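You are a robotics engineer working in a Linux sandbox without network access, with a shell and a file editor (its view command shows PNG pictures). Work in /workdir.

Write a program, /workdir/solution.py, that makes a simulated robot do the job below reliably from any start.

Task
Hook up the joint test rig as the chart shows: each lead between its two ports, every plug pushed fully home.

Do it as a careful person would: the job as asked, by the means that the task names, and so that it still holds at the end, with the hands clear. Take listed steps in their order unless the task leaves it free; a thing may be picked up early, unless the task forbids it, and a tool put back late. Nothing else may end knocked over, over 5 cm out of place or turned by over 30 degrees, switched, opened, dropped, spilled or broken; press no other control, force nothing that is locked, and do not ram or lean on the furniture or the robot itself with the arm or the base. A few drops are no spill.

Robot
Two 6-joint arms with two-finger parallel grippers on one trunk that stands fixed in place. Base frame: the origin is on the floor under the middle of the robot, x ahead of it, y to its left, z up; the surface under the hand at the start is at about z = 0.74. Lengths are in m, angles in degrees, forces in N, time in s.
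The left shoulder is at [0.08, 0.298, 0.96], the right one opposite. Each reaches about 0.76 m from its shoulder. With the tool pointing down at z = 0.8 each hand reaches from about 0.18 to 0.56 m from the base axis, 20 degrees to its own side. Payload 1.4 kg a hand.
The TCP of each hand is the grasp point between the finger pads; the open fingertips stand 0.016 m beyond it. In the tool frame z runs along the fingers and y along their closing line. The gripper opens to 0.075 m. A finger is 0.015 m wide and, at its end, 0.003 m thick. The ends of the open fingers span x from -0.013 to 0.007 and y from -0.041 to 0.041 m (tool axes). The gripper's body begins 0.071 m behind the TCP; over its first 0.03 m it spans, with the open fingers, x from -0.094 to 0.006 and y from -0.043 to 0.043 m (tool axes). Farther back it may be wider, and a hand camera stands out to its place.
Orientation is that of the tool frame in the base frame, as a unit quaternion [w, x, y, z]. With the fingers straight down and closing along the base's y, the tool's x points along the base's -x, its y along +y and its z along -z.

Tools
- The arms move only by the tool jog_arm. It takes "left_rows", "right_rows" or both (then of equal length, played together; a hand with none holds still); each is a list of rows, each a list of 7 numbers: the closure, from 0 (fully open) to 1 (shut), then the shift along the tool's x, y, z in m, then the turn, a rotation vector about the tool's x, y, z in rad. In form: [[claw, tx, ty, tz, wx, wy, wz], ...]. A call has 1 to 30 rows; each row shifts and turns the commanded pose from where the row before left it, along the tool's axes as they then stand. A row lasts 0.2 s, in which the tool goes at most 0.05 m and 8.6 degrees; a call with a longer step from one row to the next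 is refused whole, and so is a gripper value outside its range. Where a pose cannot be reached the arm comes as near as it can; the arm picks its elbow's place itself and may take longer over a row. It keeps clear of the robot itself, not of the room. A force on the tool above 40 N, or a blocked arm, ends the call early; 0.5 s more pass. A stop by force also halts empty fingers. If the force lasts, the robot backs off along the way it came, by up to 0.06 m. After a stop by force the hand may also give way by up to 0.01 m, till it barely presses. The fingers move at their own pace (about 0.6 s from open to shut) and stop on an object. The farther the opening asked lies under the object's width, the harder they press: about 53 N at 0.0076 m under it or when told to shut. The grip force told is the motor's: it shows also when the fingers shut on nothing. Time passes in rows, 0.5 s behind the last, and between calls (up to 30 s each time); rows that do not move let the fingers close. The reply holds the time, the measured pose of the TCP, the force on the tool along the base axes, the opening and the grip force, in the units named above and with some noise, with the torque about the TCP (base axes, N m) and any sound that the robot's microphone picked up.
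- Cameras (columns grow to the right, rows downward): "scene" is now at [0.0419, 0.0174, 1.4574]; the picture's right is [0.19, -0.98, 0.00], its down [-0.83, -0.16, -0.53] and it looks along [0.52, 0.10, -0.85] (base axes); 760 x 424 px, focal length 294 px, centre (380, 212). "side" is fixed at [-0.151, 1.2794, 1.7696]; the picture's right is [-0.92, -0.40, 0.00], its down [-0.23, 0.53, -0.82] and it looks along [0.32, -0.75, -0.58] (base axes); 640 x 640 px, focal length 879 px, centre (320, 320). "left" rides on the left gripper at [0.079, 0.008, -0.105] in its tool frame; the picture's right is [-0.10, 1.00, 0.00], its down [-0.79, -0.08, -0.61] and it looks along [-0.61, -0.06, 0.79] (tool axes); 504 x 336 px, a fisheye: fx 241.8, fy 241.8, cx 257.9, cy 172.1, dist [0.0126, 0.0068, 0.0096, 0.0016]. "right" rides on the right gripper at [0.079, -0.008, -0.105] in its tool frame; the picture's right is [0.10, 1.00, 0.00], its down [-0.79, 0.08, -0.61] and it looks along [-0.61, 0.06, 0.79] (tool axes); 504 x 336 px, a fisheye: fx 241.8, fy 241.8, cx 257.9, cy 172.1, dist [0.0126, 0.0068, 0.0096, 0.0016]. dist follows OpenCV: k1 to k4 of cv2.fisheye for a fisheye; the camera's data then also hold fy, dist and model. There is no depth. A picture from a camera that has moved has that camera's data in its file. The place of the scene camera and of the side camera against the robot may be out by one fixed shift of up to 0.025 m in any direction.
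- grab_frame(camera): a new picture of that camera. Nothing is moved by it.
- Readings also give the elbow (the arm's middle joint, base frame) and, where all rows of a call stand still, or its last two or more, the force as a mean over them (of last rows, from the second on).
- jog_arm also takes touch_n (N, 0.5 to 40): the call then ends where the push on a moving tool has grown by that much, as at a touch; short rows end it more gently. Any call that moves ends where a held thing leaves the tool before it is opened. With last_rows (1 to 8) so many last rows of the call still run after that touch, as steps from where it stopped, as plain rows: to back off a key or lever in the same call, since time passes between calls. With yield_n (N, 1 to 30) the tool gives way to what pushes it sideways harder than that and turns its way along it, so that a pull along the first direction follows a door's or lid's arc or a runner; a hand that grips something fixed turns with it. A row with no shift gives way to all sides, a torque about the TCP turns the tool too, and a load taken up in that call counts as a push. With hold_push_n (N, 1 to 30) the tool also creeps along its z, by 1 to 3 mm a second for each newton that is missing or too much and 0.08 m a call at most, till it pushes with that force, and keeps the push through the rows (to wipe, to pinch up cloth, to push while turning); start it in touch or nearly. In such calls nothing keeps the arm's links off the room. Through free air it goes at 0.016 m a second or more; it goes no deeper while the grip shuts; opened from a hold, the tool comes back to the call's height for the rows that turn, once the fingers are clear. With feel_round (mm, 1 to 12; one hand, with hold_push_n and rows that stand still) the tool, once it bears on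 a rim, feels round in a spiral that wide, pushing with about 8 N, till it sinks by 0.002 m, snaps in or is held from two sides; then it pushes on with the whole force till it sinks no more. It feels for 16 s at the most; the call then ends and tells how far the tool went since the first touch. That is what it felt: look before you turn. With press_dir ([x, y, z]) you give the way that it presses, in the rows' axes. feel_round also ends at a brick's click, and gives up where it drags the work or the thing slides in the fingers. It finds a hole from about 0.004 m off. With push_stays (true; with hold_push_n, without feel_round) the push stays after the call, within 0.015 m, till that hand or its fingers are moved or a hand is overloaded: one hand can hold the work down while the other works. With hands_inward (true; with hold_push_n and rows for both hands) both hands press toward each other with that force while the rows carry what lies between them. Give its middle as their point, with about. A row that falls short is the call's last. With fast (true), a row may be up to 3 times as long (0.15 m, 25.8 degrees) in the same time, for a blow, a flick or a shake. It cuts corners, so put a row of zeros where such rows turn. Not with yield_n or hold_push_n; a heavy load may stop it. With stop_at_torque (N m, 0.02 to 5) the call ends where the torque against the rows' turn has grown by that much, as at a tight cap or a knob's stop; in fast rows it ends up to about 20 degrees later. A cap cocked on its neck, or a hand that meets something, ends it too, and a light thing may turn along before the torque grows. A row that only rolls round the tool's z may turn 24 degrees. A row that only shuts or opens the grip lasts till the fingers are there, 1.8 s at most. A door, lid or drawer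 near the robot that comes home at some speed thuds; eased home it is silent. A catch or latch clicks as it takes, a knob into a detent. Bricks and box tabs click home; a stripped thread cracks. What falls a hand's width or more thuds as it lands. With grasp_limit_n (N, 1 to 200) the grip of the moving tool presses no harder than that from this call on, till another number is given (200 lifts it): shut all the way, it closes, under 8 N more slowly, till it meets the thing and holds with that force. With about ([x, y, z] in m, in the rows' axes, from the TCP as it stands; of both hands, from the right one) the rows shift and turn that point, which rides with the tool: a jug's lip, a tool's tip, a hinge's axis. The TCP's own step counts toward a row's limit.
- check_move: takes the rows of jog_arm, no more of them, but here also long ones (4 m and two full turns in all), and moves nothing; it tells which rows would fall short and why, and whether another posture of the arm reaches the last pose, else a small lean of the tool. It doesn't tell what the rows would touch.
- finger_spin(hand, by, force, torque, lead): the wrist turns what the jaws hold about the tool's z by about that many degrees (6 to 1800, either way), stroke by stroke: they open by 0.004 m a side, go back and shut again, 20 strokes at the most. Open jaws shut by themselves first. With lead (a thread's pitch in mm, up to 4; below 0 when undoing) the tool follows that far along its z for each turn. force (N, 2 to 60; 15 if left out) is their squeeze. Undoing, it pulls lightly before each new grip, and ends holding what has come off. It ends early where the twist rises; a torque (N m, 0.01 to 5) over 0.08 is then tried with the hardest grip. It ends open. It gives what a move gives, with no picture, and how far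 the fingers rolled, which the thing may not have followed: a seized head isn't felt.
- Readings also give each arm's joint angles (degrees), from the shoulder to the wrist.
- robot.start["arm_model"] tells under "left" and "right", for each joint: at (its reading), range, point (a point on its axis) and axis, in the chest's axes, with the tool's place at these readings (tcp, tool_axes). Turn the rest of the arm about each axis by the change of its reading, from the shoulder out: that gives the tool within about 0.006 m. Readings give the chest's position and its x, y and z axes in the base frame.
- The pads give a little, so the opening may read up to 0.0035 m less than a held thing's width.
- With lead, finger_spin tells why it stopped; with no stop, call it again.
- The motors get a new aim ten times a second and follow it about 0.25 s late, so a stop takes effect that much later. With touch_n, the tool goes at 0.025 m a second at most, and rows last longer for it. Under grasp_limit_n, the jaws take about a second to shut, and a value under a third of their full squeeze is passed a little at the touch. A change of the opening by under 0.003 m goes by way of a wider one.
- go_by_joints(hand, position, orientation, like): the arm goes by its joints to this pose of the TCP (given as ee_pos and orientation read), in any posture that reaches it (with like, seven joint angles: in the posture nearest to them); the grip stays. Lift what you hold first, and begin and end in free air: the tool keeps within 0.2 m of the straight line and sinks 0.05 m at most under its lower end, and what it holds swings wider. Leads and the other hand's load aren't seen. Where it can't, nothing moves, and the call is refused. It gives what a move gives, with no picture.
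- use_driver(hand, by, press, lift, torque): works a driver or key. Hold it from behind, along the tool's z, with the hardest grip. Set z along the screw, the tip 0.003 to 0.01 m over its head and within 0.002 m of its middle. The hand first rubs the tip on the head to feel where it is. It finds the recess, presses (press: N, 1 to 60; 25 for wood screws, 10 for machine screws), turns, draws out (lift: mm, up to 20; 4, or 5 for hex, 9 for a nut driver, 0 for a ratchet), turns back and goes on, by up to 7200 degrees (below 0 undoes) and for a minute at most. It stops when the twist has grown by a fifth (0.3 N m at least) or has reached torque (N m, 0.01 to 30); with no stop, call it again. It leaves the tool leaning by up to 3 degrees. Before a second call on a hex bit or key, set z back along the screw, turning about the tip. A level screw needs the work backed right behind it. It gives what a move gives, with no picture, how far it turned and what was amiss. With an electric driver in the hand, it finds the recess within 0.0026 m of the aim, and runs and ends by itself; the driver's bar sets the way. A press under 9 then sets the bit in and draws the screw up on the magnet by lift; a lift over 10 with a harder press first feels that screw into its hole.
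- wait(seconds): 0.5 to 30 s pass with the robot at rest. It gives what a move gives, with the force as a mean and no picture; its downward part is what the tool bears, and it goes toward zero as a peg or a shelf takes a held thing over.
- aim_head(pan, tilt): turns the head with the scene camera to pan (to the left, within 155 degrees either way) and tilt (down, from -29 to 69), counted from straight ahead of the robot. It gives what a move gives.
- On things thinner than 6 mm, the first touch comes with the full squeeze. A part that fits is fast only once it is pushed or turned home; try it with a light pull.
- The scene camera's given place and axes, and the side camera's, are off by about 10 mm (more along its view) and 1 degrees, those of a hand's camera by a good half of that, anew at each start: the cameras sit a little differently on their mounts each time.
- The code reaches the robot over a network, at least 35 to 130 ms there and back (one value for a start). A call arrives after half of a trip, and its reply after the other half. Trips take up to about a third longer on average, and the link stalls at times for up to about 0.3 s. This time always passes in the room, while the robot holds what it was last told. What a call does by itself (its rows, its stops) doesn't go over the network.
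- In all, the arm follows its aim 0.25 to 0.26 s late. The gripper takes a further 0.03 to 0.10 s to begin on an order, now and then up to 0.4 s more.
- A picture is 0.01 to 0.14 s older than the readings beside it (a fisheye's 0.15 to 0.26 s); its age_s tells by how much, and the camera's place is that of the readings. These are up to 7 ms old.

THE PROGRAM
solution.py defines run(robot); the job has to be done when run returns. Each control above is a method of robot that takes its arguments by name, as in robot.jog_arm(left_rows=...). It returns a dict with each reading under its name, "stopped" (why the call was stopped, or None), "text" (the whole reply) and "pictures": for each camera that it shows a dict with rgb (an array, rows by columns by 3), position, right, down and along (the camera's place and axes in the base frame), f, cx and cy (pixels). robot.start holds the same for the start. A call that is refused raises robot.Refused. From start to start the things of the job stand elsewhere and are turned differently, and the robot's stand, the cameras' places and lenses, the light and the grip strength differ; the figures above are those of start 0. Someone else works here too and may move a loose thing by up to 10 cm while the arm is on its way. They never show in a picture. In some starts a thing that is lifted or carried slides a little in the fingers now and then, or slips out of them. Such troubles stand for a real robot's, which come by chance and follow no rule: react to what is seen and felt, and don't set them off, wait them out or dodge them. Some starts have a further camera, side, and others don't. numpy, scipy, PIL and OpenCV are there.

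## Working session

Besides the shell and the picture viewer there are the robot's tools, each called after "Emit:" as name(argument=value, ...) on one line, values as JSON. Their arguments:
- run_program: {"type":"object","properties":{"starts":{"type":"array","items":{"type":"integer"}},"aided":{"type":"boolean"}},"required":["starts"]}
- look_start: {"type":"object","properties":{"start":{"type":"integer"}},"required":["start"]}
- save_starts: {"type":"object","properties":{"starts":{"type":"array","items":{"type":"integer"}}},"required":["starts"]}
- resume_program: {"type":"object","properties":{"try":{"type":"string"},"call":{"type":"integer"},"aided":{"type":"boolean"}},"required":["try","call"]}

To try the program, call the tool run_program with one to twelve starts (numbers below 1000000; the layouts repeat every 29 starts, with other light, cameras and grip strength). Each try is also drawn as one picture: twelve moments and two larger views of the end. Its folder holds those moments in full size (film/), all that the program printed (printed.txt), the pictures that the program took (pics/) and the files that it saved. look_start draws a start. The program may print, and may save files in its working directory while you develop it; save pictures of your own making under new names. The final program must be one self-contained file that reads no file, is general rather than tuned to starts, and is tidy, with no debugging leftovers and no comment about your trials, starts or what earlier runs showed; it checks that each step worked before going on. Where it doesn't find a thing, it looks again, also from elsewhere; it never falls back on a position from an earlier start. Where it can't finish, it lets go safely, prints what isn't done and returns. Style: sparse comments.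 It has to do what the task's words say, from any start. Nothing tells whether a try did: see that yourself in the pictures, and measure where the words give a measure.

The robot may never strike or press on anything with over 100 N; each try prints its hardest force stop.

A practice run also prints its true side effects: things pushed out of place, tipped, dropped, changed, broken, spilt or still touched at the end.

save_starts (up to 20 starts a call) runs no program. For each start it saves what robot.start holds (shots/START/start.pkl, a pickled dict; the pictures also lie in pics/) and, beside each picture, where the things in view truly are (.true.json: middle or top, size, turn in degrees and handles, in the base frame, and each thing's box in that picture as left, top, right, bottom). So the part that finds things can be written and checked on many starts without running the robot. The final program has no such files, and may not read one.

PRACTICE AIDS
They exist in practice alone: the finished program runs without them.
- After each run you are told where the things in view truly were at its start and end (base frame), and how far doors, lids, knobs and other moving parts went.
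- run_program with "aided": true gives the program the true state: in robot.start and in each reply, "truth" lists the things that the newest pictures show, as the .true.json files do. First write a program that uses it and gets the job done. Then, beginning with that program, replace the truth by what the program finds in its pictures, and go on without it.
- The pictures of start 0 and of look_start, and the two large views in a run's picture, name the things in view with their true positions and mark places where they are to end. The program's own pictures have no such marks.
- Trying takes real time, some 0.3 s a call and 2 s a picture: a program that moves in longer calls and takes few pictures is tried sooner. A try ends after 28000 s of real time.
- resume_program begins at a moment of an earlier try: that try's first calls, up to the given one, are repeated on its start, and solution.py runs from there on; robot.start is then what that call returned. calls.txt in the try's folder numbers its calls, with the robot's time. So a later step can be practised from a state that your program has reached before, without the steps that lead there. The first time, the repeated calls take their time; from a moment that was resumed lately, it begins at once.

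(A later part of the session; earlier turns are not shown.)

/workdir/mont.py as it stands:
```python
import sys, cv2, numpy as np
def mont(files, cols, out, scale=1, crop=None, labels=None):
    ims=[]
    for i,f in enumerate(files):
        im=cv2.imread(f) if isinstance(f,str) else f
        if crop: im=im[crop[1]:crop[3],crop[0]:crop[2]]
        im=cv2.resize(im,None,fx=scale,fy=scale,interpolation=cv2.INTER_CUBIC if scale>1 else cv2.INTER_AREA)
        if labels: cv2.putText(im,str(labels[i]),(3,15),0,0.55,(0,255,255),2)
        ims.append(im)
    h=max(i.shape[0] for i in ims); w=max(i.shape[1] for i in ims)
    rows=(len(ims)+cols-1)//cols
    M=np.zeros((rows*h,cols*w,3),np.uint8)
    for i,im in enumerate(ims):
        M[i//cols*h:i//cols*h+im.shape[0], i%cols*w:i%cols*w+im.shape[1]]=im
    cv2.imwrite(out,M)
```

Emit:
run_program(starts=[0,5,6,9,16,28], aided=true)

```text
start 0: the program ran to its end; ended at 67 s after 40 calls; force stops 0; side effects: none; picture: runs/007_start0/film.png
truly, at the start (base frame, m): orange lead middle [0.264, 0.119, 0.743]; orange plug middle [0.383, 0.179, 0.748], turned -81.0 degrees; orange plug middle [0.396, 0.1, 0.748], turned -81.0 degrees; green lead middle [0.306, -0.05, 0.745]; green plug middle [0.425, 0.021, 0.748], turned -74.0 degrees; green plug middle [0.431, -0.057, 0.749], turned -75.0 degrees; grey lead middle [0.263, 0.332, 0.743]; grey plug middle [0.378, 0.398, 0.748], turned -78.0 degrees; grey plug middle [0.395, 0.32, 0.748], turned -78.0 degrees; yellow lead middle [0.363, -0.112, 0.744]; yellow plug middle [0.492, -0.144, 0.748], turned -122.0 degrees; yellow plug middle [0.451, -0.212, 0.748], turned -121.0 degrees; blue lead middle [0.37, 0.21, 0.746]; blue plug middle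 [0.499, 0.181, 0.748], turned -122.0 degrees; blue plug middle [0.457, 0.113, 0.748], turned -122.0 degrees; manifold middle [0.308, -0.348, 0.746], turned -80.0 degrees
truly, at the end (base frame, m): orange lead middle [0.264, 0.119, 0.743]; orange plug middle [0.383, 0.179, 0.748], turned -81.0 degrees; orange plug middle [0.396, 0.1, 0.748], turned -81.0 degrees; green lead middle [0.306, -0.05, 0.745]; green plug middle [0.425, 0.021, 0.748], turned -74.0 degrees; green plug middle [0.431, -0.057, 0.749], turned -75.0 degrees; grey lead middle [0.263, 0.332, 0.743]; grey plug middle [0.378, 0.398, 0.748], turned -78.0 degrees; grey plug middle [0.395, 0.32, 0.748], turned -78.0 degrees; yellow lead middle [0.363, -0.112, 0.744]; yellow plug middle [0.492, -0.144, 0.748], turned -122.0 degrees; yellow plug middle [0.451, -0.212, 0.748], turned -121.0 degrees; blue lead middle [0.37, 0.21, 0.746]; blue plug middle [0.499, 0.181, 0.748], turned -122.0 degrees; blue plug middle [0.457, 0.113, 0.748], turned -122.0 degrees; coupling middle [0.308, -0.468, 0.749], turned -70.0 degrees
[94, 111, 74, 83, 81, 76, 102, 103] [118, 122, 87, 101, 60, 102, 106, 129]

start 5: the program ran to its end; ended at 66 s after 40 calls; force stops 0; side effects: none; picture: runs/007_start5/film.png
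truly, at the start (base frame, m): orange lead middle [0.309, 0.165, 0.745]; orange plug middle [0.44, 0.166, 0.748], turned -107.0 degrees; orange plug middle [0.421, 0.094, 0.748], turned -106.0 degrees; green lead middle [0.271, -0.07, 0.744]; green plug middle [0.405, -0.106, 0.748], turned -121.0 degrees; green plug middle [0.352, -0.166, 0.748], turned -118.0 degrees; grey lead middle [0.256, 0.208, 0.744]; grey plug middle [0.34, 0.312, 0.748], turned -55.0 degrees; grey plug middle [0.372, 0.256, 0.749], turned -49.0 degrees; yellow lead middle [0.307, -0.245, 0.744]; yellow plug middle [0.436, -0.214, 0.748], turned -94.0 degrees; yellow plug middle [0.431, -0.293, 0.748], turned -94.0 degrees; blue lead middle [0.279, -0.031, 0.747]; blue plug middle [0.391, 0.04, 0.748], turned -75.0 degrees; blue plug middle [0.407, -0.027, 0.749], turned -70.0 degrees; manifold middle [0.258, -0.448, 0.746], turned -80.0 degrees
truly, at the end (base frame, m): orange lead middle [0.309, 0.165, 0.745]; orange plug middle [0.44, 0.166, 0.748], turned -107.0 degrees; orange plug middle [0.421, 0.094, 0.748], turned -106.0 degrees; green lead middle [0.271, -0.07, 0.744]; green plug middle [0.405, -0.106, 0.748], turned -121.0 degrees; green plug middle [0.352, -0.166, 0.748], turned -118.0 degrees; grey lead middle [0.256, 0.208, 0.744]; grey plug middle [0.34, 0.312, 0.748], turned -55.0 degrees; grey plug middle [0.372, 0.256, 0.749], turned -49.0 degrees; yellow lead middle [0.307, -0.245, 0.744]; yellow plug middle [0.436, -0.214, 0.748], turned -94.0 degrees; yellow plug middle [0.431, -0.293, 0.748], turned -94.0 degrees; blue lead middle [0.279, -0.031, 0.747]; blue plug middle [0.391, 0.04, 0.748], turned -75.0 degrees; blue plug middle [0.407, -0.027, 0.749], turned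 -70.0 degrees; manifold middle [0.258, -0.448, 0.746], turned -80.0 degrees
[115, 119, 77, 86, 95, 97, 105, 115] [125, 134, 93, 97, 69, 97, 103, 113]

start 6: the program ran to its end; ended at 67 s after 40 calls; force stops 0; side effects: none; picture: runs/007_start6/film.png
truly, at the start (base frame, m): orange lead middle [0.27, 0.127, 0.745]; orange plug middle [0.379, 0.179, 0.748], turned -85.0 degrees; orange plug middle [0.411, 0.111, 0.748], turned -87.0 degrees; green lead middle [0.362, -0.035, 0.744]; green plug middle [0.49, 0.002, 0.748], turned -92.0 degrees; green plug middle [0.488, -0.078, 0.748], turned -92.0 degrees; grey lead middle [0.301, 0.218, 0.745]; grey plug middle [0.424, 0.286, 0.748], turned -73.0 degrees; grey plug middle [0.425, 0.2, 0.748], turned -80.0 degrees; yellow lead middle [0.346, -0.337, 0.744]; yellow plug middle [0.448, -0.252, 0.748], turned -68.0 degrees; yellow plug middle [0.478, -0.326, 0.748], turned -68.0 degrees; blue lead middle [0.355, 0.106, 0.744]; blue plug middle [0.494, 0.104, 0.748], turned -103.0 degrees; blue plug middle [0.461, 0.049, 0.748], turned -98.0 degrees; manifold middle [0.308, -0.448, 0.746], turned -80.0 degrees
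truly, at the end (base frame, m): orange lead middle [0.27, 0.127, 0.745]; orange plug middle [0.379, 0.179, 0.748], turned -85.0 degrees; orange plug middle [0.411, 0.111, 0.748], turned -87.0 degrees; green lead middle [0.362, -0.035, 0.744]; green plug middle [0.49, 0.002, 0.748], turned -92.0 degrees; green plug middle [0.488, -0.078, 0.748], turned -92.0 degrees; grey lead middle [0.301, 0.218, 0.745]; grey plug middle [0.424, 0.286, 0.748], turned -73.0 degrees; grey plug middle [0.425, 0.2, 0.748], turned -80.0 degrees; yellow lead middle [0.346, -0.337, 0.744]; yellow plug middle [0.448, -0.252, 0.748], turned -68.0 degrees; yellow plug middle [0.478, -0.326, 0.748], turned -68.0 degrees; blue lead middle [0.355, 0.106, 0.744]; blue plug middle [0.494, 0.104, 0.748], turned -103.0 degrees; blue plug middle [0.461, 0.049, 0.748], turned -98.0 degrees; manifold middle [0.308, -0.448, 0.746], turned -80.0 degrees
[112, 110, 78, 77, 81, 82, 108, 92] [119, 132, 91, 90, 0, 99, 109, 109]

start 9: the program ran to its end; ended at 68 s after 40 calls; force stops 0; side effects: none; picture: runs/007_start9/film.png
truly, at the start (base frame, m): orange lead middle [0.354, 0.222, 0.744]; orange plug middle [0.47, 0.283, 0.748], turned -81.0 degrees; orange plug middle [0.489, 0.205, 0.748], turned -80.0 degrees; green lead middle [0.359, 0.021, 0.744]; green plug middle [0.492, 0.019, 0.748], turned -108.0 degrees; green plug middle [0.466, -0.057, 0.748], turned -108.0 degrees; grey lead middle [0.242, 0.255, 0.743]; grey plug middle [0.352, 0.326, 0.748], turned -76.0 degrees; grey plug middle [0.377, 0.237, 0.749], turned -82.0 degrees; yellow lead middle [0.278, -0.052, 0.744]; yellow plug middle [0.41, -0.016, 0.749], turned -88.0 degrees; yellow plug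 middle [0.399, -0.091, 0.748], turned -89.0 degrees; blue lead middle [0.335, 0.174, 0.748]; blue plug middle [0.469, 0.145, 0.749], turned -117.0 degrees; blue plug middle [0.42, 0.078, 0.748], turned -119.0 degrees; manifold middle [0.308, -0.348, 0.746], turned -80.0 degrees
truly, at the end (base frame, m): orange lead middle [0.354, 0.222, 0.744]; orange plug middle [0.47, 0.283, 0.748], turned -81.0 degrees; orange plug middle [0.489, 0.205, 0.748], turned -80.0 degrees; green lead middle [0.359, 0.021, 0.744]; green plug middle [0.492, 0.019, 0.748], turned -108.0 degrees; green plug middle [0.466, -0.057, 0.748], turned -108.0 degrees; grey lead middle [0.242, 0.255, 0.743]; grey plug middle [0.352, 0.326, 0.748], turned -76.0 degrees; grey plug middle [0.377, 0.237, 0.749], turned -82.0 degrees; yellow lead middle [0.278, -0.052, 0.744]; yellow plug middle [0.41, -0.016, 0.749], turned -88.0 degrees; yellow plug middle [0.399, -0.091, 0.748], turned -89.0 degrees; blue lead middle [0.335, 0.174, 0.748]; blue plug middle [0.469, 0.145, 0.749], turned -117.0 degrees; blue plug middle [0.42, 0.078, 0.748], turned -119.0 degrees; coupling middle [0.308, -0.468, 0.749], turned -70.0 degrees
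[87, 103, 77, 84, 77, 83, 90, 89] [116, 120, 74, 100, 0, 96, 99, 114]

start 16: the program ran to its end; ended at 68 s after 40 calls; force stops 0; side effects: none; picture: runs/007_start16/film.png
truly, at the start (base frame, m): orange lead middle [0.321, 0.241, 0.745]; orange plug middle [0.449, 0.195, 0.749], turned -124.0 degrees; orange plug middle [0.407, 0.149, 0.748], turned -119.0 degrees; green lead middle [0.292, -0.05, 0.744]; green plug middle [0.389, 0.04, 0.749], turned -64.0 degrees; green plug middle [0.423, -0.032, 0.748], turned -64.0 degrees; grey lead middle [0.345, 0.277, 0.745]; grey plug middle [0.458, 0.342, 0.748], turned -77.0 degrees; grey plug middle [0.474, 0.28, 0.748], turned -73.0 degrees; yellow lead middle [0.379, -0.279, 0.744]; yellow plug middle [0.496, -0.217, 0.748], turned -80.0 degrees; yellow plug middle [0.51, -0.296, 0.748], turned -80.0 degrees; blue lead middle [0.371, 0.045, 0.744]; blue plug middle [0.492, 0.054, 0.748], turned -91.0 degrees; blue plug middle [0.491, -0.026, 0.748], turned -92.0 degrees; manifold middle [0.308, -0.398, 0.746], turned -80.0 degrees
truly, at the end (base frame, m): orange lead middle [0.321, 0.241, 0.745]; orange plug middle [0.449, 0.195, 0.749], turned -124.0 degrees; orange plug middle [0.407, 0.149, 0.748], turned -119.0 degrees; green lead middle [0.292, -0.05, 0.744]; green plug middle [0.389, 0.04, 0.749], turned -64.0 degrees; green plug middle [0.423, -0.032, 0.748], turned -64.0 degrees; grey lead middle [0.345, 0.277, 0.745]; grey plug middle [0.458, 0.342, 0.748], turned -77.0 degrees; grey plug middle [0.474, 0.28, 0.748], turned -73.0 degrees; yellow lead middle [0.379, -0.279, 0.744]; yellow plug middle [0.496, -0.217, 0.748], turned -80.0 degrees; yellow plug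 middle [0.51, -0.296, 0.748], turned -80.0 degrees; blue lead middle [0.371, 0.045, 0.744]; blue plug middle [0.492, 0.054, 0.748], turned -91.0 degrees; blue plug middle [0.491, -0.026, 0.748], turned -92.0 degrees; manifold middle [0.308, -0.398, 0.746], turned -80.0 degrees
[122, 119, 61, 81, 79, 97, 94, 95] [111, 116, 73, 96, 0, 93, 103, 111]

start 28: the program ran to its end; ended at 64 s after 40 calls; force stops 0; side effects: none; picture: runs/007_start28/film.png
truly, at the start (base frame, m): orange lead middle [0.315, 0.163, 0.745]; orange plug middle [0.45, 0.174, 0.748], turned -102.0 degrees; orange plug middle [0.428, 0.092, 0.748], turned -105.0 degrees; green lead middle [0.291, -0.148, 0.744]; green plug middle [0.405, -0.08, 0.748], turned -77.0 degrees; green plug middle [0.424, -0.158, 0.748], turned -77.0 degrees; grey lead middle [0.292, 0.266, 0.744]; grey plug middle [0.413, 0.32, 0.748], turned -83.0 degrees; grey plug middle [0.422, 0.241, 0.748], turned -83.0 degrees; yellow lead middle [0.35, -0.258, 0.744]; yellow plug middle [0.475, -0.213, 0.748], turned -88.0 degrees; yellow plug middle [0.478, -0.293, 0.748], turned -88.0 degrees; blue lead middle [0.355, 0.092, 0.744]; blue plug middle [0.481, 0.135, 0.748], turned -90.0 degrees; blue plug middle [0.481, 0.055, 0.748], turned -89.0 degrees; manifold middle [0.308, -0.448, 0.746], turned -80.0 degrees
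truly, at the end (base frame, m): orange lead middle [0.315, 0.163, 0.745]; orange plug middle [0.45, 0.174, 0.748], turned -102.0 degrees; orange plug middle [0.428, 0.092, 0.748], turned -105.0 degrees; green lead middle [0.291, -0.148, 0.744]; green plug middle [0.405, -0.08, 0.748], turned -77.0 degrees; green plug middle [0.424, -0.158, 0.748], turned -77.0 degrees; grey lead middle [0.292, 0.266, 0.744]; grey plug middle [0.413, 0.32, 0.748], turned -83.0 degrees; grey plug middle [0.422, 0.241, 0.748], turned -83.0 degrees; yellow lead middle [0.35, -0.258, 0.744]; yellow plug middle [0.475, -0.213, 0.748], turned -88.0 degrees; yellow plug middle [0.478, -0.293, 0.748], turned -88.0 degrees; blue lead middle [0.355, 0.092, 0.744]; blue plug middle [0.481, 0.135, 0.748], turned -90.0 degrees; blue plug middle [0.481, 0.055, 0.748], turned -89.0 degrees; manifold middle [0.308, -0.448, 0.746], turned -80.0 degrees
[124, 111, 77, 75, 89, 107, 94, 97] [109, 121, 74, 88, 63, 98, 110, 130]
```

```bash
cd /workdir; ls; wc src/*.py; cat src/a_base.py
```

```text
an1.py
an2.py
dev_collect.py
geo0.py
geo1.py
geo2.py
kin.py
lib.py
mont.py
pics
runs
shots
solution.py
src
start0
t1.py
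t2.py
t3.py
t4.py
v
  188   903  8019 src/a_base.py
  176  1211  8968 src/b_rig.py
   60   401  2999 src/c_fingers.py
  175   915  8076 src/e_arm.py
  599  3430 28062 total
"""Hooks up the joint test rig: five leads, ten plugs, guided by the hand cameras."""
import itertools

import cv2
import numpy as np
from scipy.spatial.transform import Rotation

MM = 0.001
DEG = np.pi / 180
TABLE_Z = 0.74


# ---------------------------------------------------------------- geometry

def rotation(vector):
    return Rotation.from_rotvec(vector).as_matrix()


def rotation_vector(matrix):
    return Rotation.from_matrix(matrix).as_rotvec()


def pose(position=(0, 0, 0), axes=np.eye(3)):
    result = np.eye(4)
    result[:3, :3], result[:3, 3] = axes, position
    return result


def flat_pose(x, y, z, yaw):
    return pose((x, y, z), rotation([0, 0, yaw]))


def small_pose(step):
    return pose(step[:3], rotation(step[3:]))


def small_poses(steps):
    result = np.tile(np.eye(4), (len(steps), 1, 1))
    result[:, :3, :3], result[:, :3, 3] = Rotation.from_rotvec(steps[:, 3:]).as_matrix(), steps[:, :3]
    return result


def pose_step(T):
    return np.r_[T[:3, 3], rotation_vector(T[:3, :3])]


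def inverse(T):
    return pose(-T[:3, :3].T @ T[:3, 3], T[:3, :3].T)


def apply(T, points):
    return np.asarray(points) @ T[:3, :3].T + T[:3, 3]


def unit(vectors):
    return vectors / np.maximum(np.linalg.norm(vectors, axis=-1, keepdims=True), 1e-12)


def yaw_of(T):
    return np.arctan2(T[1, 0], T[0, 0])


def wrap(angle):
    return (angle + np.pi) % (2 * np.pi) - np.pi


def along_line(a, b, spacing, margin=0.0):
    """Points on a segment, and its direction at each."""
    a, b = np.array(a, float), np.array(b, float)
    length = np.linalg.norm(b - a)
    count = max(2, int((length - 2 * margin) / spacing) + 1)
    way = (b - a) / length
    return a + np.linspace(margin, length - margin, count)[:, None] * way, np.tile(way, (count, 1))


# ---------------------------------------------------------------- pictures

class Picture:
    def __init__(self, data):
        self.raw = data['rgb']
        self.rgb = cv2.GaussianBlur(self.raw.astype(np.float32), (0, 0), 0.6)
        self.soft = np.log(cv2.GaussianBlur(self.rgb, (0, 0), 1.2) + 20)
        self.height, self.width = self.raw.shape[:2]
        self.focal = np.array([data['f'], data.get('fy', data['f'])])
        self.centre = np.array([data['cx'], data['cy']]) - 0.5
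        self.dist = data.get('dist') if data.get('model') == 'fisheye' else None
        axes = np.column_stack([data['right'], data['down'], data['along']])
        self.given = pose(data['position'], Rotation.from_matrix(axes).as_matrix())
        self.free = np.zeros((self.height, self.width), np.uint8)
        self.free[2:-2, 2:-2] = 1
        if self.dist is not None:
            rows, columns = np.indices(self.free.shape)
            self.free[np.hypot(columns - self.centre[0], rows - self.centre[1]) > 1.06 * self.focal[0]] = 0

    def _bend(self, angle):
        return angle * np.polyval([*self.dist[::-1], 1], angle * angle)

    def project(self, points):
        """Pixels of points given in the camera's frame."""
        if self.dist is None:
            return self.centre + self.focal * points[..., :2] / np.maximum(points[..., 2:], 1e-3)
        radius = np.maximum(np.hypot(points[..., 0], points[..., 1]), 1e-9)
        scale = self._bend(np.arctan2(radius, points[..., 2])) / radius
        return self.centre + self.focal * points[..., :2] * scale[..., None]

    def rays(self, pixels):
        flat = (np.asarray(pixels) - self.centre) / self.focal
        if self.dist is None:
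            return unit(np.concatenate([flat, np.ones_like(flat[..., :1])], -1))
        radius = np.maximum(np.linalg.norm(flat, axis=-1, keepdims=True), 1e-9)
        table = np.linspace(0, 1.5, 600)
        angle = np.interp(radius, self._bend(table), table)
        return np.concatenate([flat / radius * np.sin(angle), np.cos(angle)], -1)

    def sample(self, pixels, image=None, mode=cv2.INTER_LINEAR):
        image = self.rgb if image is None else image
        flat = np.clip(pixels, -9, 9999).reshape(-1, 2).astype(np.float32)
        padded = np.zeros((-(-max(len(flat), 1) // 256) * 256, 2), np.float32)
        padded[:len(flat)] = flat
        values = cv2.remap(image, padded.reshape(-1, 256, 2), None, mode)
        return values.reshape(-1, *image.shape[2:])[:len(flat)].reshape(pixels.shape[:-1] + image.shape[2:])

    def is_free(self, pixels):
        return self.sample(pixels, self.free, cv2.INTER_NEAREST) > 0

    def normals(self, points, ways):
        """Pixels of edge points, and the edges' normals in the picture."""
        pixels = self.project(points)
        way = unit(self.project(points + 1e-4 * ways) - pixels)
        return pixels, np.column_stack([way[:, 1], -way[:, 0]])

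    def seek_edges(self, pixels, normals, contrast, reach):
        """Offsets along the normals to the best edge, and its strength.

        contrast is the expected change of colour along each normal; zero accepts any."""
        offsets = np.arange(-reach - 1, reach + 1.1, 0.5)
        across = np.column_stack([-normals[:, 1], normals[:, 0]])
        line = pixels[:, None] + offsets[:, None] * normals[:, None]
        colour = sum(self.sample(line + k * across[:, None]) for k in (-1, 0, 1)) / 3
        change = (colour[:, 3:] - colour[:, :-3]) / (colour.mean(1, keepdims=True) + 20)
        offsets = (offsets[3:] + offsets[:-3]) / 2
        known = np.any(contrast != 0, axis=1)[:, None]
        strength = np.where(known, np.einsum('nsc,nc->ns', change, unit(contrast)), np.linalg.norm(change, axis=2))
        peaks = np.zeros_like(strength)
        inner = strength[:, 1:-1]
        peaks[:, 1:-1] = np.where((inner >= strength[:, :-2]) & (inner > strength[:, 2:]), np.maximum(inner, 0), 0)
        best = np.clip(np.argmax(peaks * np.exp(-0.5 * (offsets / reach) ** 2), axis=1), 1, len(offsets) - 2)
        rows = np.arange(len(best))
        a, b, c = strength[rows, best - 1], strength[rows, best], strength[rows, best + 1]
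        shift = np.clip(0.5 * (a - c) / np.minimum(a - 2 * b + c, -1e-6), -1, 1)
        return offsets[best] + 0.5 * shift, peaks[rows, best] * self.is_free(pixels)


class Marks:
    """Model points, each with the line in the picture on which it was found."""

    def __init__(self):
        self.points, self.pixels, self.normals = np.zeros((0, 3)), np.zeros((0, 2)), np.zeros((0, 2))
        self.sigmas = np.zeros(0)

    def add(self, points, pixels, normals, sigma):
        self.points = np.vstack([self.points, points])
        self.pixels = np.vstack([self.pixels, pixels])
        self.normals = np.vstack([self.normals, normals])
        self.sigmas = np.r_[self.sigmas, np.broadcast_to(sigma, len(points))]

    def add_edges(self, picture, T, points, ways, contrast, reach, sigma, least=0.04):
        pixels, normals = picture.normals(apply(T, points), ways @ T[:3, :3].T)
        offsets, strength = picture.seek_edges(pixels, normals, contrast, reach)
        keep = strength > least
        sigmas = sigma * (1 + least / np.maximum(strength, least))
        self.add(points[keep], (pixels + offsets[:, None] * normals)[keep], normals[keep], sigmas[keep])

    def errors(self, picture, T):
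        return np.sum((picture.project(apply(T, self.points)) - self.pixels) * self.normals, axis=1)

    def solve(self, picture, model, x, prior, cutoff):
        """Robust fit of x, where model(x) is the model's pose in the camera and x has the covariance prior."""
        information = np.linalg.inv(prior)
        total = information
        for _ in range(3):
            error = self.errors(picture, model(x))
            slope = np.column_stack([(self.errors(picture, model(x + step)) - error) / 1e-5
                                     for step in 1e-5 * np.eye(len(x))])
            weight = np.clip(1 - (error / cutoff) ** 2, 0, 1) ** 2 / self.sigmas ** 2
            total = information + slope.T @ (slope * weight[:, None])
            x = x - np.linalg.solve(total, slope.T @ (weight * error) + information @ x)
        return x, np.linalg.inv(total)
```

```bash
cd /workdir; cat src/b_rig.py src/c_fingers.py
```

```text
# ---------------------------------------------------------------- the rig
# Rig frame: origin at the foot of the drive's face, x into the rig, y to the left, z up.

PORT_Z = 32 * MM
PORTS = {'MOTOR': 0.2645, 'ENCODER': 0.2195, 'BRAKE': 0.1745, 'X1': 0.088, 'X2': 0.044, 'X3': 0.0,
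         'X4': -0.044, 'X5': -0.088, 'STOP': -0.182, 'SUPPLY': -0.279}
CHART = {'orange': ('X1', 'MOTOR'), 'green': ('X2', 'ENCODER'), 'grey': ('X3', 'BRAKE'),
         'yellow': ('X4', 'STOP'), 'blue': ('X5', 'SUPPLY')}
LEAD_OF = {port: colour for colour, ports in CHART.items() for port in ports}
HOLES = {'orange': (6.0, 6.0), 'green': (6.5, 4.5), 'grey': (4.5, 4.5), 'yellow': (4.5, 4.5), 'blue': (4.5, 4.5)}
LABEL_OFFSET = np.array([0, 3.6, 20.0]) * MM

# Units as (middle y, width, depth, height, colour).
UNITS = [(0.2195, 0.142, 0.080, 0.061, (165, 162, 158)), (0.0, 0.226, 0.080, 0.061, (42, 44, 48)),
         (-0.182, 0.068, 0.068, 0.062, (150, 122, 25)), (-0.279, 0.072, 0.080, 0.069, (105, 113, 118))]
MAT_COLOUR = (85, 110, 120)
BUTTON = np.array([0.034, -0.182, 0.082])


def port_point(name):
    return np.array([0, PORTS[name], PORT_Z])


def rig_edges():
    points, ways = [], []
    for y, width, depth, height, _ in UNITS:
        left, right = y + width / 2, y - width / 2
        lines = [((0, left, 0), (0, right, 0))]
        for side in (left, right):
            lines += [((0, side, 0), (0, side, height)), ((0, side, 0), (depth, side, 0)),
                      ((0, side, height), (depth, side, height)), ((depth, side, 0), (depth, side, height))]
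        for a, b in lines:
            p, w = along_line(a, b, 5 * MM, 5 * MM)
            points.append(p)
            ways.append(w)
    return np.vstack(points), np.vstack(ways)


RIG_EDGES = rig_edges()


def cast_on_rig(origin, rays):
    """Index of the unit that each ray meets first (len(UNITS) for none), and how far it goes."""
    found, nearest = np.full(len(rays), len(UNITS)), np.full(len(rays), np.inf)
    rays = np.where(np.abs(rays) < 1e-9, 1e-9, rays)
    for index, (y, width, depth, height, _) in enumerate(UNITS):
        a = (np.array([0, y - width / 2, 0]) - origin) / rays
        b = (np.array([depth, y + width / 2, height]) - origin) / rays
        enter, leave = np.minimum(a, b).max(1), np.maximum(a, b).min(1)
        hit = (enter < leave) & (enter > 0) & (enter < nearest)
        found[hit], nearest[hit] = index, enter[hit]
    return found, nearest


def rig_outline(picture, camera):
    """The rig's edges that show a change of colour from this camera pose."""
    points, ways = RIG_EDGES
    T = inverse(camera)
    pixels, normals = picture.normals(apply(T, points), ways @ T[:3, :3].T)
    sides = [cast_on_rig(camera[:3, 3], picture.rays(pixels + k * normals) @ camera[:3, :3].T) for k in (-1.5, 1.5)]
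    distance = np.linalg.norm(points - camera[:3, 3], axis=1)
    keep = (sides[0][0] != sides[1][0]) & (np.minimum(sides[0][1], sides[1][1]) > distance - 8 * MM)
    colours = np.log(np.array([u[4] for u in UNITS] + [MAT_COLOUR]) + 20.0)
    return points[keep], ways[keep], (colours[sides[1][0]] - colours[sides[0][0]])[keep]


def face_pattern(kind, name, y, z):
    """Brightness of a port or of its label's X, at offsets in mm from its middle."""
    if kind == 'label':
        stroke = np.minimum(np.abs(y * 0.8 - z * 0.6), np.abs(y * 0.8 + z * 0.6))
        return np.clip(1.3 - stroke, 0, 1) * np.clip(4.6 - np.abs(z), 0, 1)
    half_width, half_height = HOLES[LEAD_OF[name]]
    if half_width == half_height:
        outside = np.hypot(y, z) - half_width
    else:
        outside = np.maximum(np.abs(y) - half_width, np.abs(z) - half_height)
    if name.startswith('X'):
        return np.exp(-0.5 * ((outside - 0.4) / 0.6) ** 2) - 0.3 * np.clip(-outside, 0, 1)
    return np.clip(outside + 0.5, 0, 1)


def seek_on_face(picture, camera, kind, name, reach):
    """Finds a port or a label within reach (pixels) of its expected place: (model point, found point, match)."""
    middle = port_point(name) + (LABEL_OFFSET if kind == 'label' else 0)
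    T = inverse(camera)
    probe = picture.project(apply(T, middle + np.array([[0, 0, 0], [0, MM, 0], [0, 0, MM]])))
    scale = np.linalg.norm(probe[1:] - probe[0], axis=1)
    if scale.min() < 0.3:
        return None
    half = np.array([4.5, 6.0]) if kind == 'label' else np.array(HOLES[LEAD_OF[name]]) + 3
    size, margin = np.round(2 * half).astype(int), np.ceil(2 * reach / scale).astype(int) + 1
    y, z = np.meshgrid(*[np.arange(-n, n + 1) / 2 for n in size + margin])
    pixels = picture.project(apply(T, middle + MM * np.stack([0 * y, y, z], -1)))
    inner = (slice(margin[1], -margin[1]), slice(margin[0], -margin[0]))
    if picture.is_free(pixels[inner]).mean() < 0.9:
        return None
    pattern = face_pattern(kind, name, y, z).astype(np.float32)
    pattern = cv2.GaussianBlur(pattern, (0, 0), sigmaX=1.8 / scale[0], sigmaY=1.8 / scale[1])[inner]
    match = cv2.matchTemplate(picture.sample(pixels).mean(2), pattern, cv2.TM_CCOEFF_NORMED)
    row, column = np.unravel_index(np.argmax(match), match.shape)
    if not (0 < row < match.shape[0] - 1 and 0 < column < match.shape[1] - 1):
        return None
    shift = [(a - c) / min(2 * (a - 2 * b + c), -1e-9)
             for a, b, c in (match[row, column - 1:column + 2], match[row - 1:row + 2, column])]
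    offset = (np.array([column, row]) + shift - margin) / 2
    return middle, middle + MM * np.r_[0, offset], match[row, column]


def rig_marks(picture, camera, taken, reach):
    marks = Marks()
    T = inverse(camera)
    marks.add_edges(picture, T, *rig_outline(picture, camera), reach, 2.0)
    features = [('port', name) for name in PORTS if name not in taken]
    features += [('label', name) for name in PORTS if name.startswith('X')]
    for kind, name in features:
        found = seek_on_face(picture, camera, kind, name, reach)
        if found and found[2] > 0.65:
            pixel = picture.project(apply(T, found[1]))
            marks.add([found[0]] * 2, [pixel] * 2, np.eye(2), 0.3 if kind == 'port' else 0.5)
    return marks


def score_rig(picture, cameras):
    """How well the rig's outline fits under each of several like camera poses."""
    points, ways, contrast = rig_outline(picture, cameras[0])
    T = inverse(cameras[0])
    _, normals = picture.normals(apply(T, points), ways @ T[:3, :3].T)
    pixels = picture.project((points - cameras[:, None, :3, 3]) @ cameras[:, :3, :3])
    change = picture.sample(pixels + 2.5 * normals, picture.soft) - picture.sample(pixels - 2.5 * normals, picture.soft)
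    size = np.linalg.norm(contrast, axis=1)
    fit = 1 - np.linalg.norm(change - 0.8 * contrast, axis=2) / (0.8 * size)
    upright = np.where(np.abs(ways[:, 1]) < 0.5, 1.0, 0.5)
    return (np.clip(fit, 0, 1) * np.minimum(size, 1) * upright * picture.is_free(pixels)).sum(1)


def fit_rig(picture, camera, prior, taken=()):
    """Change of the camera's pose (in its own axes) that fits the rig, its covariance and how much supports it."""
    spread = np.sqrt(np.diag(prior))
    x = np.zeros(6)
    if picture.focal[0] * (spread[3:].max() + spread[:3].max() / 0.2) > 3:
        random = np.random.default_rng(0)
        for scale, count in ((1.3, 3000), (0.5, 1000), (0.2, 500), (0.1, 300)):
            steps = x + scale * random.multivariate_normal(np.zeros(6), prior, count)
            steps[0] = x
            x = steps[np.argmax(score_rig(picture, camera @ small_poses(steps)))]

    def model(step):
        return inverse(camera @ small_pose(step))

    for reach, cutoff in ((6, 7.0), (4, 4.0), (2.5, 2.0), (2, 1.5)):
        marks = rig_marks(picture, camera @ small_pose(x), taken, reach)
        x, covariance = marks.solve(picture, model, x, prior, cutoff)
    good = np.abs(marks.errors(picture, model(x))) < 1.2
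    return x, covariance, np.sum(good / marks.sigmas)


def find_rig(picture):
    """The rig's pose in the base frame from a head picture, starting from its red button; None if not seen."""
    red, green, blue = np.moveaxis(picture.rgb, 2, 0)
    count, _, stats, middles = cv2.connectedComponentsWithStats(
        ((red > 1.7 * green + 10) & (red > 1.7 * blue + 10)).astype(np.uint8))
    best = (0, None)
    shifts = small_poses(np.array([(x, y, 0, 0, 0, 0) for x in range(-15, 16, 5) for y in (-5, 0, 5)]) * MM)
    for index in np.argsort(-stats[1:, cv2.CC_STAT_AREA])[:10] + 1:
        ray = picture.given[:3, :3] @ picture.rays(middles[index])
        if ray[2] > -0.2:
            continue
        button = picture.given[:3, 3] + ray * (TABLE_Z + BUTTON[2] - picture.given[2, 3]) / ray[2]
        for yaw in np.arange(-40, 41, 2) * DEG:
            rigs = flat_pose(*(button - rotation([0, 0, yaw]) @ BUTTON), yaw) @ shifts
            scores = score_rig(picture, np.linalg.inv(rigs) @ picture.given)
            if scores.max() > best[0]:
                best = (scores.max(), rigs[np.argmax(scores)])
    return best[1] if best[0] > 15 else None


# ---------------------------------------------------------------- the fingers, as the hand camera sees them

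FINGER_LEVELS = np.array([14.5, 2.5, -9.5, -21.5, -33.5]) * MM
FINGER_BACK = 6.25 * MM
FINGER_THICKNESS = np.array([2.45, 4.7, 6.6, 10.9, 16.1]) * MM
FINGER_FRONT = np.array([-5.2, -16.1, -24.1, -31.5, -39.5]) * MM


def finger_corners(opening, sign):
    inner = sign * opening / 2
    back = [(FINGER_BACK, inner + sign * t, z) for t, z in zip(FINGER_THICKNESS, FINGER_LEVELS)]
    front = [(x, inner, z) for x, z in zip(FINGER_FRONT, FINGER_LEVELS)]
    return np.array(back[::-1] + [(FINGER_BACK, inner, FINGER_LEVELS[0])] + front)


def fit_mount(picture, mount, opening):
    """The camera's true pose on the tool, from the outline of the open fingers, and the share of it that was met."""
    points, ways = [], []
    for sign in (1, -1):
        corners = finger_corners(opening, sign)
        for a, b in zip(corners, corners[1:]):
            p, w = along_line(a, b, 3 * MM, 0.8 * MM)
            points.append(p)
            ways.append(sign * w)
    points, ways = np.vstack(points), np.vstack(ways)

    def model(x):
        return inverse(pose(x[:3]) @ mount @ pose(axes=rotation(x[3:])))

    T = inverse(mount)
    _, normals = picture.normals(apply(T, points), ways @ T[:3, :3].T)
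    shifts = np.array(list(itertools.product(np.arange(-15, 15.1, 1.5) * MM, repeat=3)))
    pixels = picture.project(apply(T, points - shifts[:, None]))
    bright = np.log(picture.rgb.mean(2) + 20)
    step = picture.sample(pixels - 2 * normals, bright) - picture.sample(pixels + 2 * normals, bright)
    score = np.clip(step, 0, 0.5).sum(1) - 0.1 * np.sum((shifts / (4 * MM)) ** 2, axis=1)
    x = np.r_[shifts[np.argmax(score)], 0, 0, 0]
    for reach in (5, 3, 2):
        marks = Marks()
        marks.add_edges(picture, model(x), points, ways, -np.ones((len(points), 3)), reach, 0.4, 0.15)
        x, _ = marks.solve(picture, model, x, np.diag([4.5 * MM] * 3 + [0.45 * DEG] * 3) ** 2, 0.8 * reach)
    return inverse(model(x)), np.sum(np.abs(marks.errors(picture, model(x))) < 0.8) / len(points)


def gripper_mask(picture, mount, opening):
    mask = np.zeros_like(picture.free)
    parts = [np.array([(x, y, -49 * MM) for x in np.linspace(-95, 8, 9) * MM
                       for y in np.linspace(-1, 1, 7) * (opening / 2 + 22 * MM)]
                      + [(8 * MM, y, -85 * MM) for y in (-0.05, 0, 0.05)])]
    for sign in (1, -1):
        corners = finger_corners(opening, sign)
        base = np.array([(FINGER_BACK, sign * (opening / 2 + 21 * MM), z) for z in (-45 * MM, -62 * MM)])
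        parts += [np.vstack([corners[1:8], corners[1] * (1, 0, 1) + (0, sign * opening / 2, 0)]),
                  np.vstack([base, corners[:2], corners[7:], (-60 * MM, sign * opening / 2, -49 * MM)])]
    for part in parts:
        hull = cv2.convexHull(np.round(picture.project(apply(inverse(mount), part))).astype(np.int32))
        cv2.fillConvexPoly(mask, hull, 1)
    return mask
```

```bash
cd /workdir; cat src/e_arm.py dev_collect.py lib.py
```

```text
# ---------------------------------------------------------------- an arm

JOINTS = [0, 1, 3, 4, 5, 6]
STIFFNESS = np.array([80.0, 80, 80, 10, 10, 10])
FRICTION_LAG = np.array([0.35, 1.2, 0.95, 0.8, 0.5, 0.5]) * DEG
TILT = 35 * DEG


def hand_axes(yaw, tilt):
    """Fingers down, then leaning forward by tilt, with forward turned by yaw."""
    return rotation([0, 0, yaw]) @ rotation([0, -tilt, 0]) @ np.diag([-1.0, 1, -1])


class Chain:
    def __init__(self, start, side):
        model = start['arm_model'][side]
        chest = pose(start['chest position'], Rotation.from_matrix(np.transpose(start['chest axes'])).as_matrix())
        self.zero = np.radians(model['at'])[JOINTS]
        self.limits = np.radians(model['range'])[JOINTS]
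        self.points = apply(chest, np.array(model['point'])[JOINTS])
        self.axes = unit(np.array(model['axis'])[JOINTS] @ chest[:3, :3].T)
        self.tool = chest @ pose(model['tcp'], Rotation.from_matrix(np.transpose(model['tool_axes'])).as_matrix())

    def forward(self, q):
        """The tool's pose and the Jacobian of its origin."""
        T, axes, points = np.eye(4), [], []
        turns = Rotation.from_rotvec(self.axes * (q - self.zero)[:, None]).as_matrix()
        for axis, point, turn in zip(self.axes, self.points, turns):
            axes.append(T[:3, :3] @ axis)
            points.append(apply(T, point))
            T = T @ pose(point - turn @ point, turn)
        T = T @ self.tool
        return T, np.vstack([np.cross(axes, T[:3, 3] - points).T, np.transpose(axes)])

    def solve(self, goal, q):
        """Joint angles for a tool pose, near q, and by how much they miss it (m)."""
        for _ in range(40):
            T, J = self.forward(q)
            error = np.r_[goal[:3, 3] - T[:3, 3], rotation_vector(goal[:3, :3] @ T[:3, :3].T)]
            if np.abs(error).max() < 2e-6:
                break
            step = np.linalg.solve(J.T @ J + 1e-5 * np.eye(6), J.T @ error)
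            q = np.clip(q + step * min(1, 0.3 / np.abs(step).max()), *self.limits.T)
        return q, np.linalg.norm(error * [1, 1, 1, 0.2, 0.2, 0.2])


def read_pose(reply, side):
    w, x, y, z = reply[side + '_orientation']
    return pose(reply[side + '_ee_pos'], Rotation.from_quat([x, y, z, w]).as_matrix())


class Trouble(Exception):
    """A step did not work; the caller tries again or gives up."""


class Tracker:
    """Kalman filter for the rig's place (x, y, z, yaw) and the joints' offsets, as one hand camera sees them."""

    def __init__(self, chain, rig):
        self.chain = chain
        self.state = np.r_[rig[:3, 3], yaw_of(rig), np.zeros(6)]
        self.covariance = np.diag([20 * MM, 20 * MM, 4 * MM, 2.5 * DEG] + [0.8 * DEG] * 3 + [2 * DEG] * 3) ** 2
        self.last = None

    def rig(self, state=None):
        return flat_pose(*(self.state if state is None else state)[:4])

    def tool(self, q, state=None):
        state = self.state if state is None else state
        return inverse(self.rig(state)) @ self.chain.forward(q + state[4:])[0]

    def joints(self, tool, near):
        q, miss = self.chain.solve(self.rig() @ tool, near + self.state[4:])
        return q - self.state[4:], miss

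    def update(self, picture, q, mount, taken):
        """The camera's pose in the rig frame, and whether the picture confirmed it."""
        if self.last is not None:
            moved = np.linalg.norm(q - self.last)
            drift = np.array([0.15, 0.15, 0.15, 0.3, 0.3, 0.3]) * DEG * np.sqrt(0.05 + 4 * moved)
            self.covariance[4:, 4:] += np.diag(drift ** 2)
        self.last = q
        camera = self.tool(q) @ mount
        slope = np.column_stack([pose_step(inverse(camera) @ self.tool(q, self.state + step) @ mount) / 1e-5
                                 for step in 1e-5 * np.eye(10)])
        prior = slope @ self.covariance @ slope.T + np.diag([0.3 * MM] * 3 + [0.1 * DEG] * 3) ** 2
        for widen in (1, 6):
            step, left, support = fit_rig(picture, camera, widen * prior, taken)
            if support > 60:
                gain = self.covariance @ slope.T @ np.linalg.inv(prior)
                self.state = self.state + gain @ step
                self.covariance = self.covariance - gain @ (prior - left) @ gain.T
                return camera @ small_pose(step), support
        return camera, 0


class Arm:
    """Moves one arm in the rig frame, allowing for its soft and sticky joints."""

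    def __init__(self, robot, side):
        self.robot, self.side = robot, side
        self.sign = 1 if side == 'left' else -1
        self.chain = Chain(robot.start, side)
        self.tracker = None
        self.claw = 0.0
        self.note(robot.start)
        picture = Picture(robot.start['pictures'][side])
        self.given_mount = inverse(self.reading) @ picture.given
        self.mount = self.given_mount
        self.command, self.aim = self.reading, self.q

    def note(self, reply):
        self.reply = reply
        self.reading = read_pose(reply, self.side)
        self.q = self.chain.solve(self.reading, np.radians(reply[self.side + '_joint angles'])[JOINTS])[0]
        self.opening = reply[self.side + '_gripper_width']
        self.force = np.array(reply[self.side + '_ft_force'])

    def park(self):
        """Goes aside through free air; this also fixes the commanded pose."""
        goal = pose((0.28, 0.42 * self.sign, 1.0), hand_axes(0, 10 * DEG))
        x, y, z, w = Rotation.from_matrix(goal[:3, :3]).as_quat()
        self.note(self.robot.go_by_joints(hand=self.side, position=goal[:3, 3].tolist(), orientation=[w, x, y, z]))
        self.command, self.aim = goal, self.q

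    def play(self, commands, **options):
        """Sends joint commands, one to a row."""
        rows = []
        for q in commands:
            step = pose_step(inverse(self.command) @ self.chain.forward(q)[0])
            count = int(max(np.linalg.norm(step[:3]) / 0.048, np.linalg.norm(step[3:]) / (8.3 * DEG))) + 1
            first = self.command
            for k in range(1, count + 1):
                goal = first @ small_pose(step * k / count)
                rows.append([float(self.claw), *pose_step(inverse(self.command) @ goal).tolist()])
                self.command = goal
        for first in range(0, len(rows), 30):
            self.note(self.robot.jog_arm(**{self.side + '_rows': rows[first:first + 30]}, **options))
            if self.reply['stopped']:
                self.command, self.aim = self.reading, self.q
                raise Trouble(self.reply['stopped'])

    def tool(self):
        return self.tracker.tool(self.q)

    def path(self, goal, speed):
        """Joint angles along a straight line from the present aim."""
        first = self.tracker.tool(self.aim)
        step = pose_step(inverse(first) @ goal)
        count = int(max(np.linalg.norm(step[:3]) / (0.2 * speed), np.linalg.norm(step[3:]) / (6 * DEG))) + 1
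        path = [self.aim]
        for k in range(1, count + 1):
            q, miss = self.tracker.joints(first @ small_pose(step * k / count), path[-1])
            if miss > 2 * MM and k == count:
                raise Trouble('out of reach')
            path.append(q)
        return path

    def move(self, *goals, speed=0.15):
        """Follows straight lines, each joint's command running ahead by its friction."""
        commands, here = [], self.q
        for goal in goals:
            for q in self.path(goal, speed)[1:]:
                commands.append(q + FRICTION_LAG * np.clip((q - here) / (0.15 * DEG), -1, 1))
                here = self.aim = q
        self.play(commands + [commands[-1]] * 2 + [self.aim])

    def look(self, taken=()):
        picture = Picture(self.robot.grab_frame(camera=self.side)['pictures'][self.side])
        picture.free &= 1 - cv2.dilate(gripper_mask(picture, self.mount, self.opening), np.ones((5, 5), np.uint8))
        self.q = self.chain.solve(picture.given @ inverse(self.given_mount), self.q)[0]
        picture.camera, picture.support = self.tracker.update(picture, self.q, self.mount, taken)
        return picture

import pickle
def run(robot):
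    log = {'start': robot.start, 'shots': []}
    grab = robot.grab_frame
    class Rec:
        start = robot.start; Refused = robot.Refused
        def __getattr__(s, k): return getattr(robot, k)
        def grab_frame(s, camera): s.last = grab(camera=camera); return s.last
    rec = Rec()
    arms = [Arm(rec, 'left'), Arm(rec, 'right')]
    for a in arms:
        a.mount, share = fit_mount(Picture(robot.start['pictures'][a.side]), a.given_mount, a.opening); a.park()
    robot.aim_head(pan=0, tilt=55)
    r = robot.grab_frame(camera='scene'); log['scene'] = r
    rig = log['rig'] = find_rig(Picture(r['pictures']['scene']))
    for a in arms:
        sg = a.sign; a.tracker = Tracker(a.chain, rig)
        ys = [0.26, 0.19, 0.09, 0.0] if sg > 0 else [-0.27, -0.18, -0.09, 0.0]
        plan = [((-0.17, 0.1 * sg, 0.17), 0, 0, 1), ((-0.13, 0.2 * sg, 0.13), 0, 15, 1), ((-0.14, 0.2 * sg, 0.08), 25, 35, .6), ((-0.14, 0.05 * sg, 0.06), -25, 35, .6)]
        plan += [((-0.05, y, 0.05), 0, 35, .77) for y in ys]
        out = []
        for p, yaw, tilt, claw in plan:
            a.claw = claw
            try: a.move(pose(p, hand_axes(yaw * DEG, tilt * DEG)))
            except Trouble as e: print(e); continue
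            pic = a.look(); log['shots'].append((a.side, rec.last, a.reply, a.q, a.aim, a.mount, pic.camera, pic.support, a.tracker.state.copy()))
            out.append(round(pic.support))
        print(out, end=' ')
        a.move(pose((-0.1, 0.05 * sg, 0.15), hand_axes(0, 20 * DEG))); a.park()
    pickle.dump(log, open('log.pkl', 'wb'))
import glob, pickle, json, sys, time
exec(''.join(open(f).read() for f in sorted(glob.glob('/workdir/src/*.py'))))
from mont import mont
np.set_printoptions(suppress=True, linewidth=200, precision=2)
def start(i): return pickle.load(open(f'/workdir/shots/{i}/start.pkl','rb'))
def truth(i):
    th={}
    for f in glob.glob(f'/workdir/shots/{i}/pics/*.true.json'):
        for t in json.load(open(f))['things']: th[(t['name'],tuple(t['centre']))]=t
    return list(th.values())
def canvas(pic,s=2): return cv2.resize(pic.raw[...,::-1],None,fx=s,fy=s,interpolation=cv2.INTER_CUBIC)
def dots(im,px,c,s=2,r=1):
    for p in np.atleast_2d(px):
        if np.all(np.abs(p)<3000): cv2.circle(im,tuple(np.round(((p+.5)*s-.5)*16).astype(int).tolist()),r*16,c,-1,cv2.LINE_AA,4)
def draw_rig(im,pic,cam,s=2,taken=()):
    m=rig_marks(pic,cam,taken,2); T=inverse(cam)
    dots(im,pic.project(apply(T,rig_outline(pic,cam)[0])),(255,0,255),s)
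    e=np.abs(m.errors(pic,T)); dots(im,m.pixels[e<1.2],(0,255,0),s); dots(im,m.pixels[e>=1.2],(0,0,255),s)
    dots(im,pic.project(apply(T,np.array([port_point(n) for n in PORTS]))),(255,255,0),s)
def load_pic(path):
    d=json.load(open(path[:-4]+'.json')); d={k:(np.array(v) if isinstance(v,list) else v) for k,v in d.items()}
    d['rgb']=cv2.imread(path)[...,::-1].copy(); return d
```

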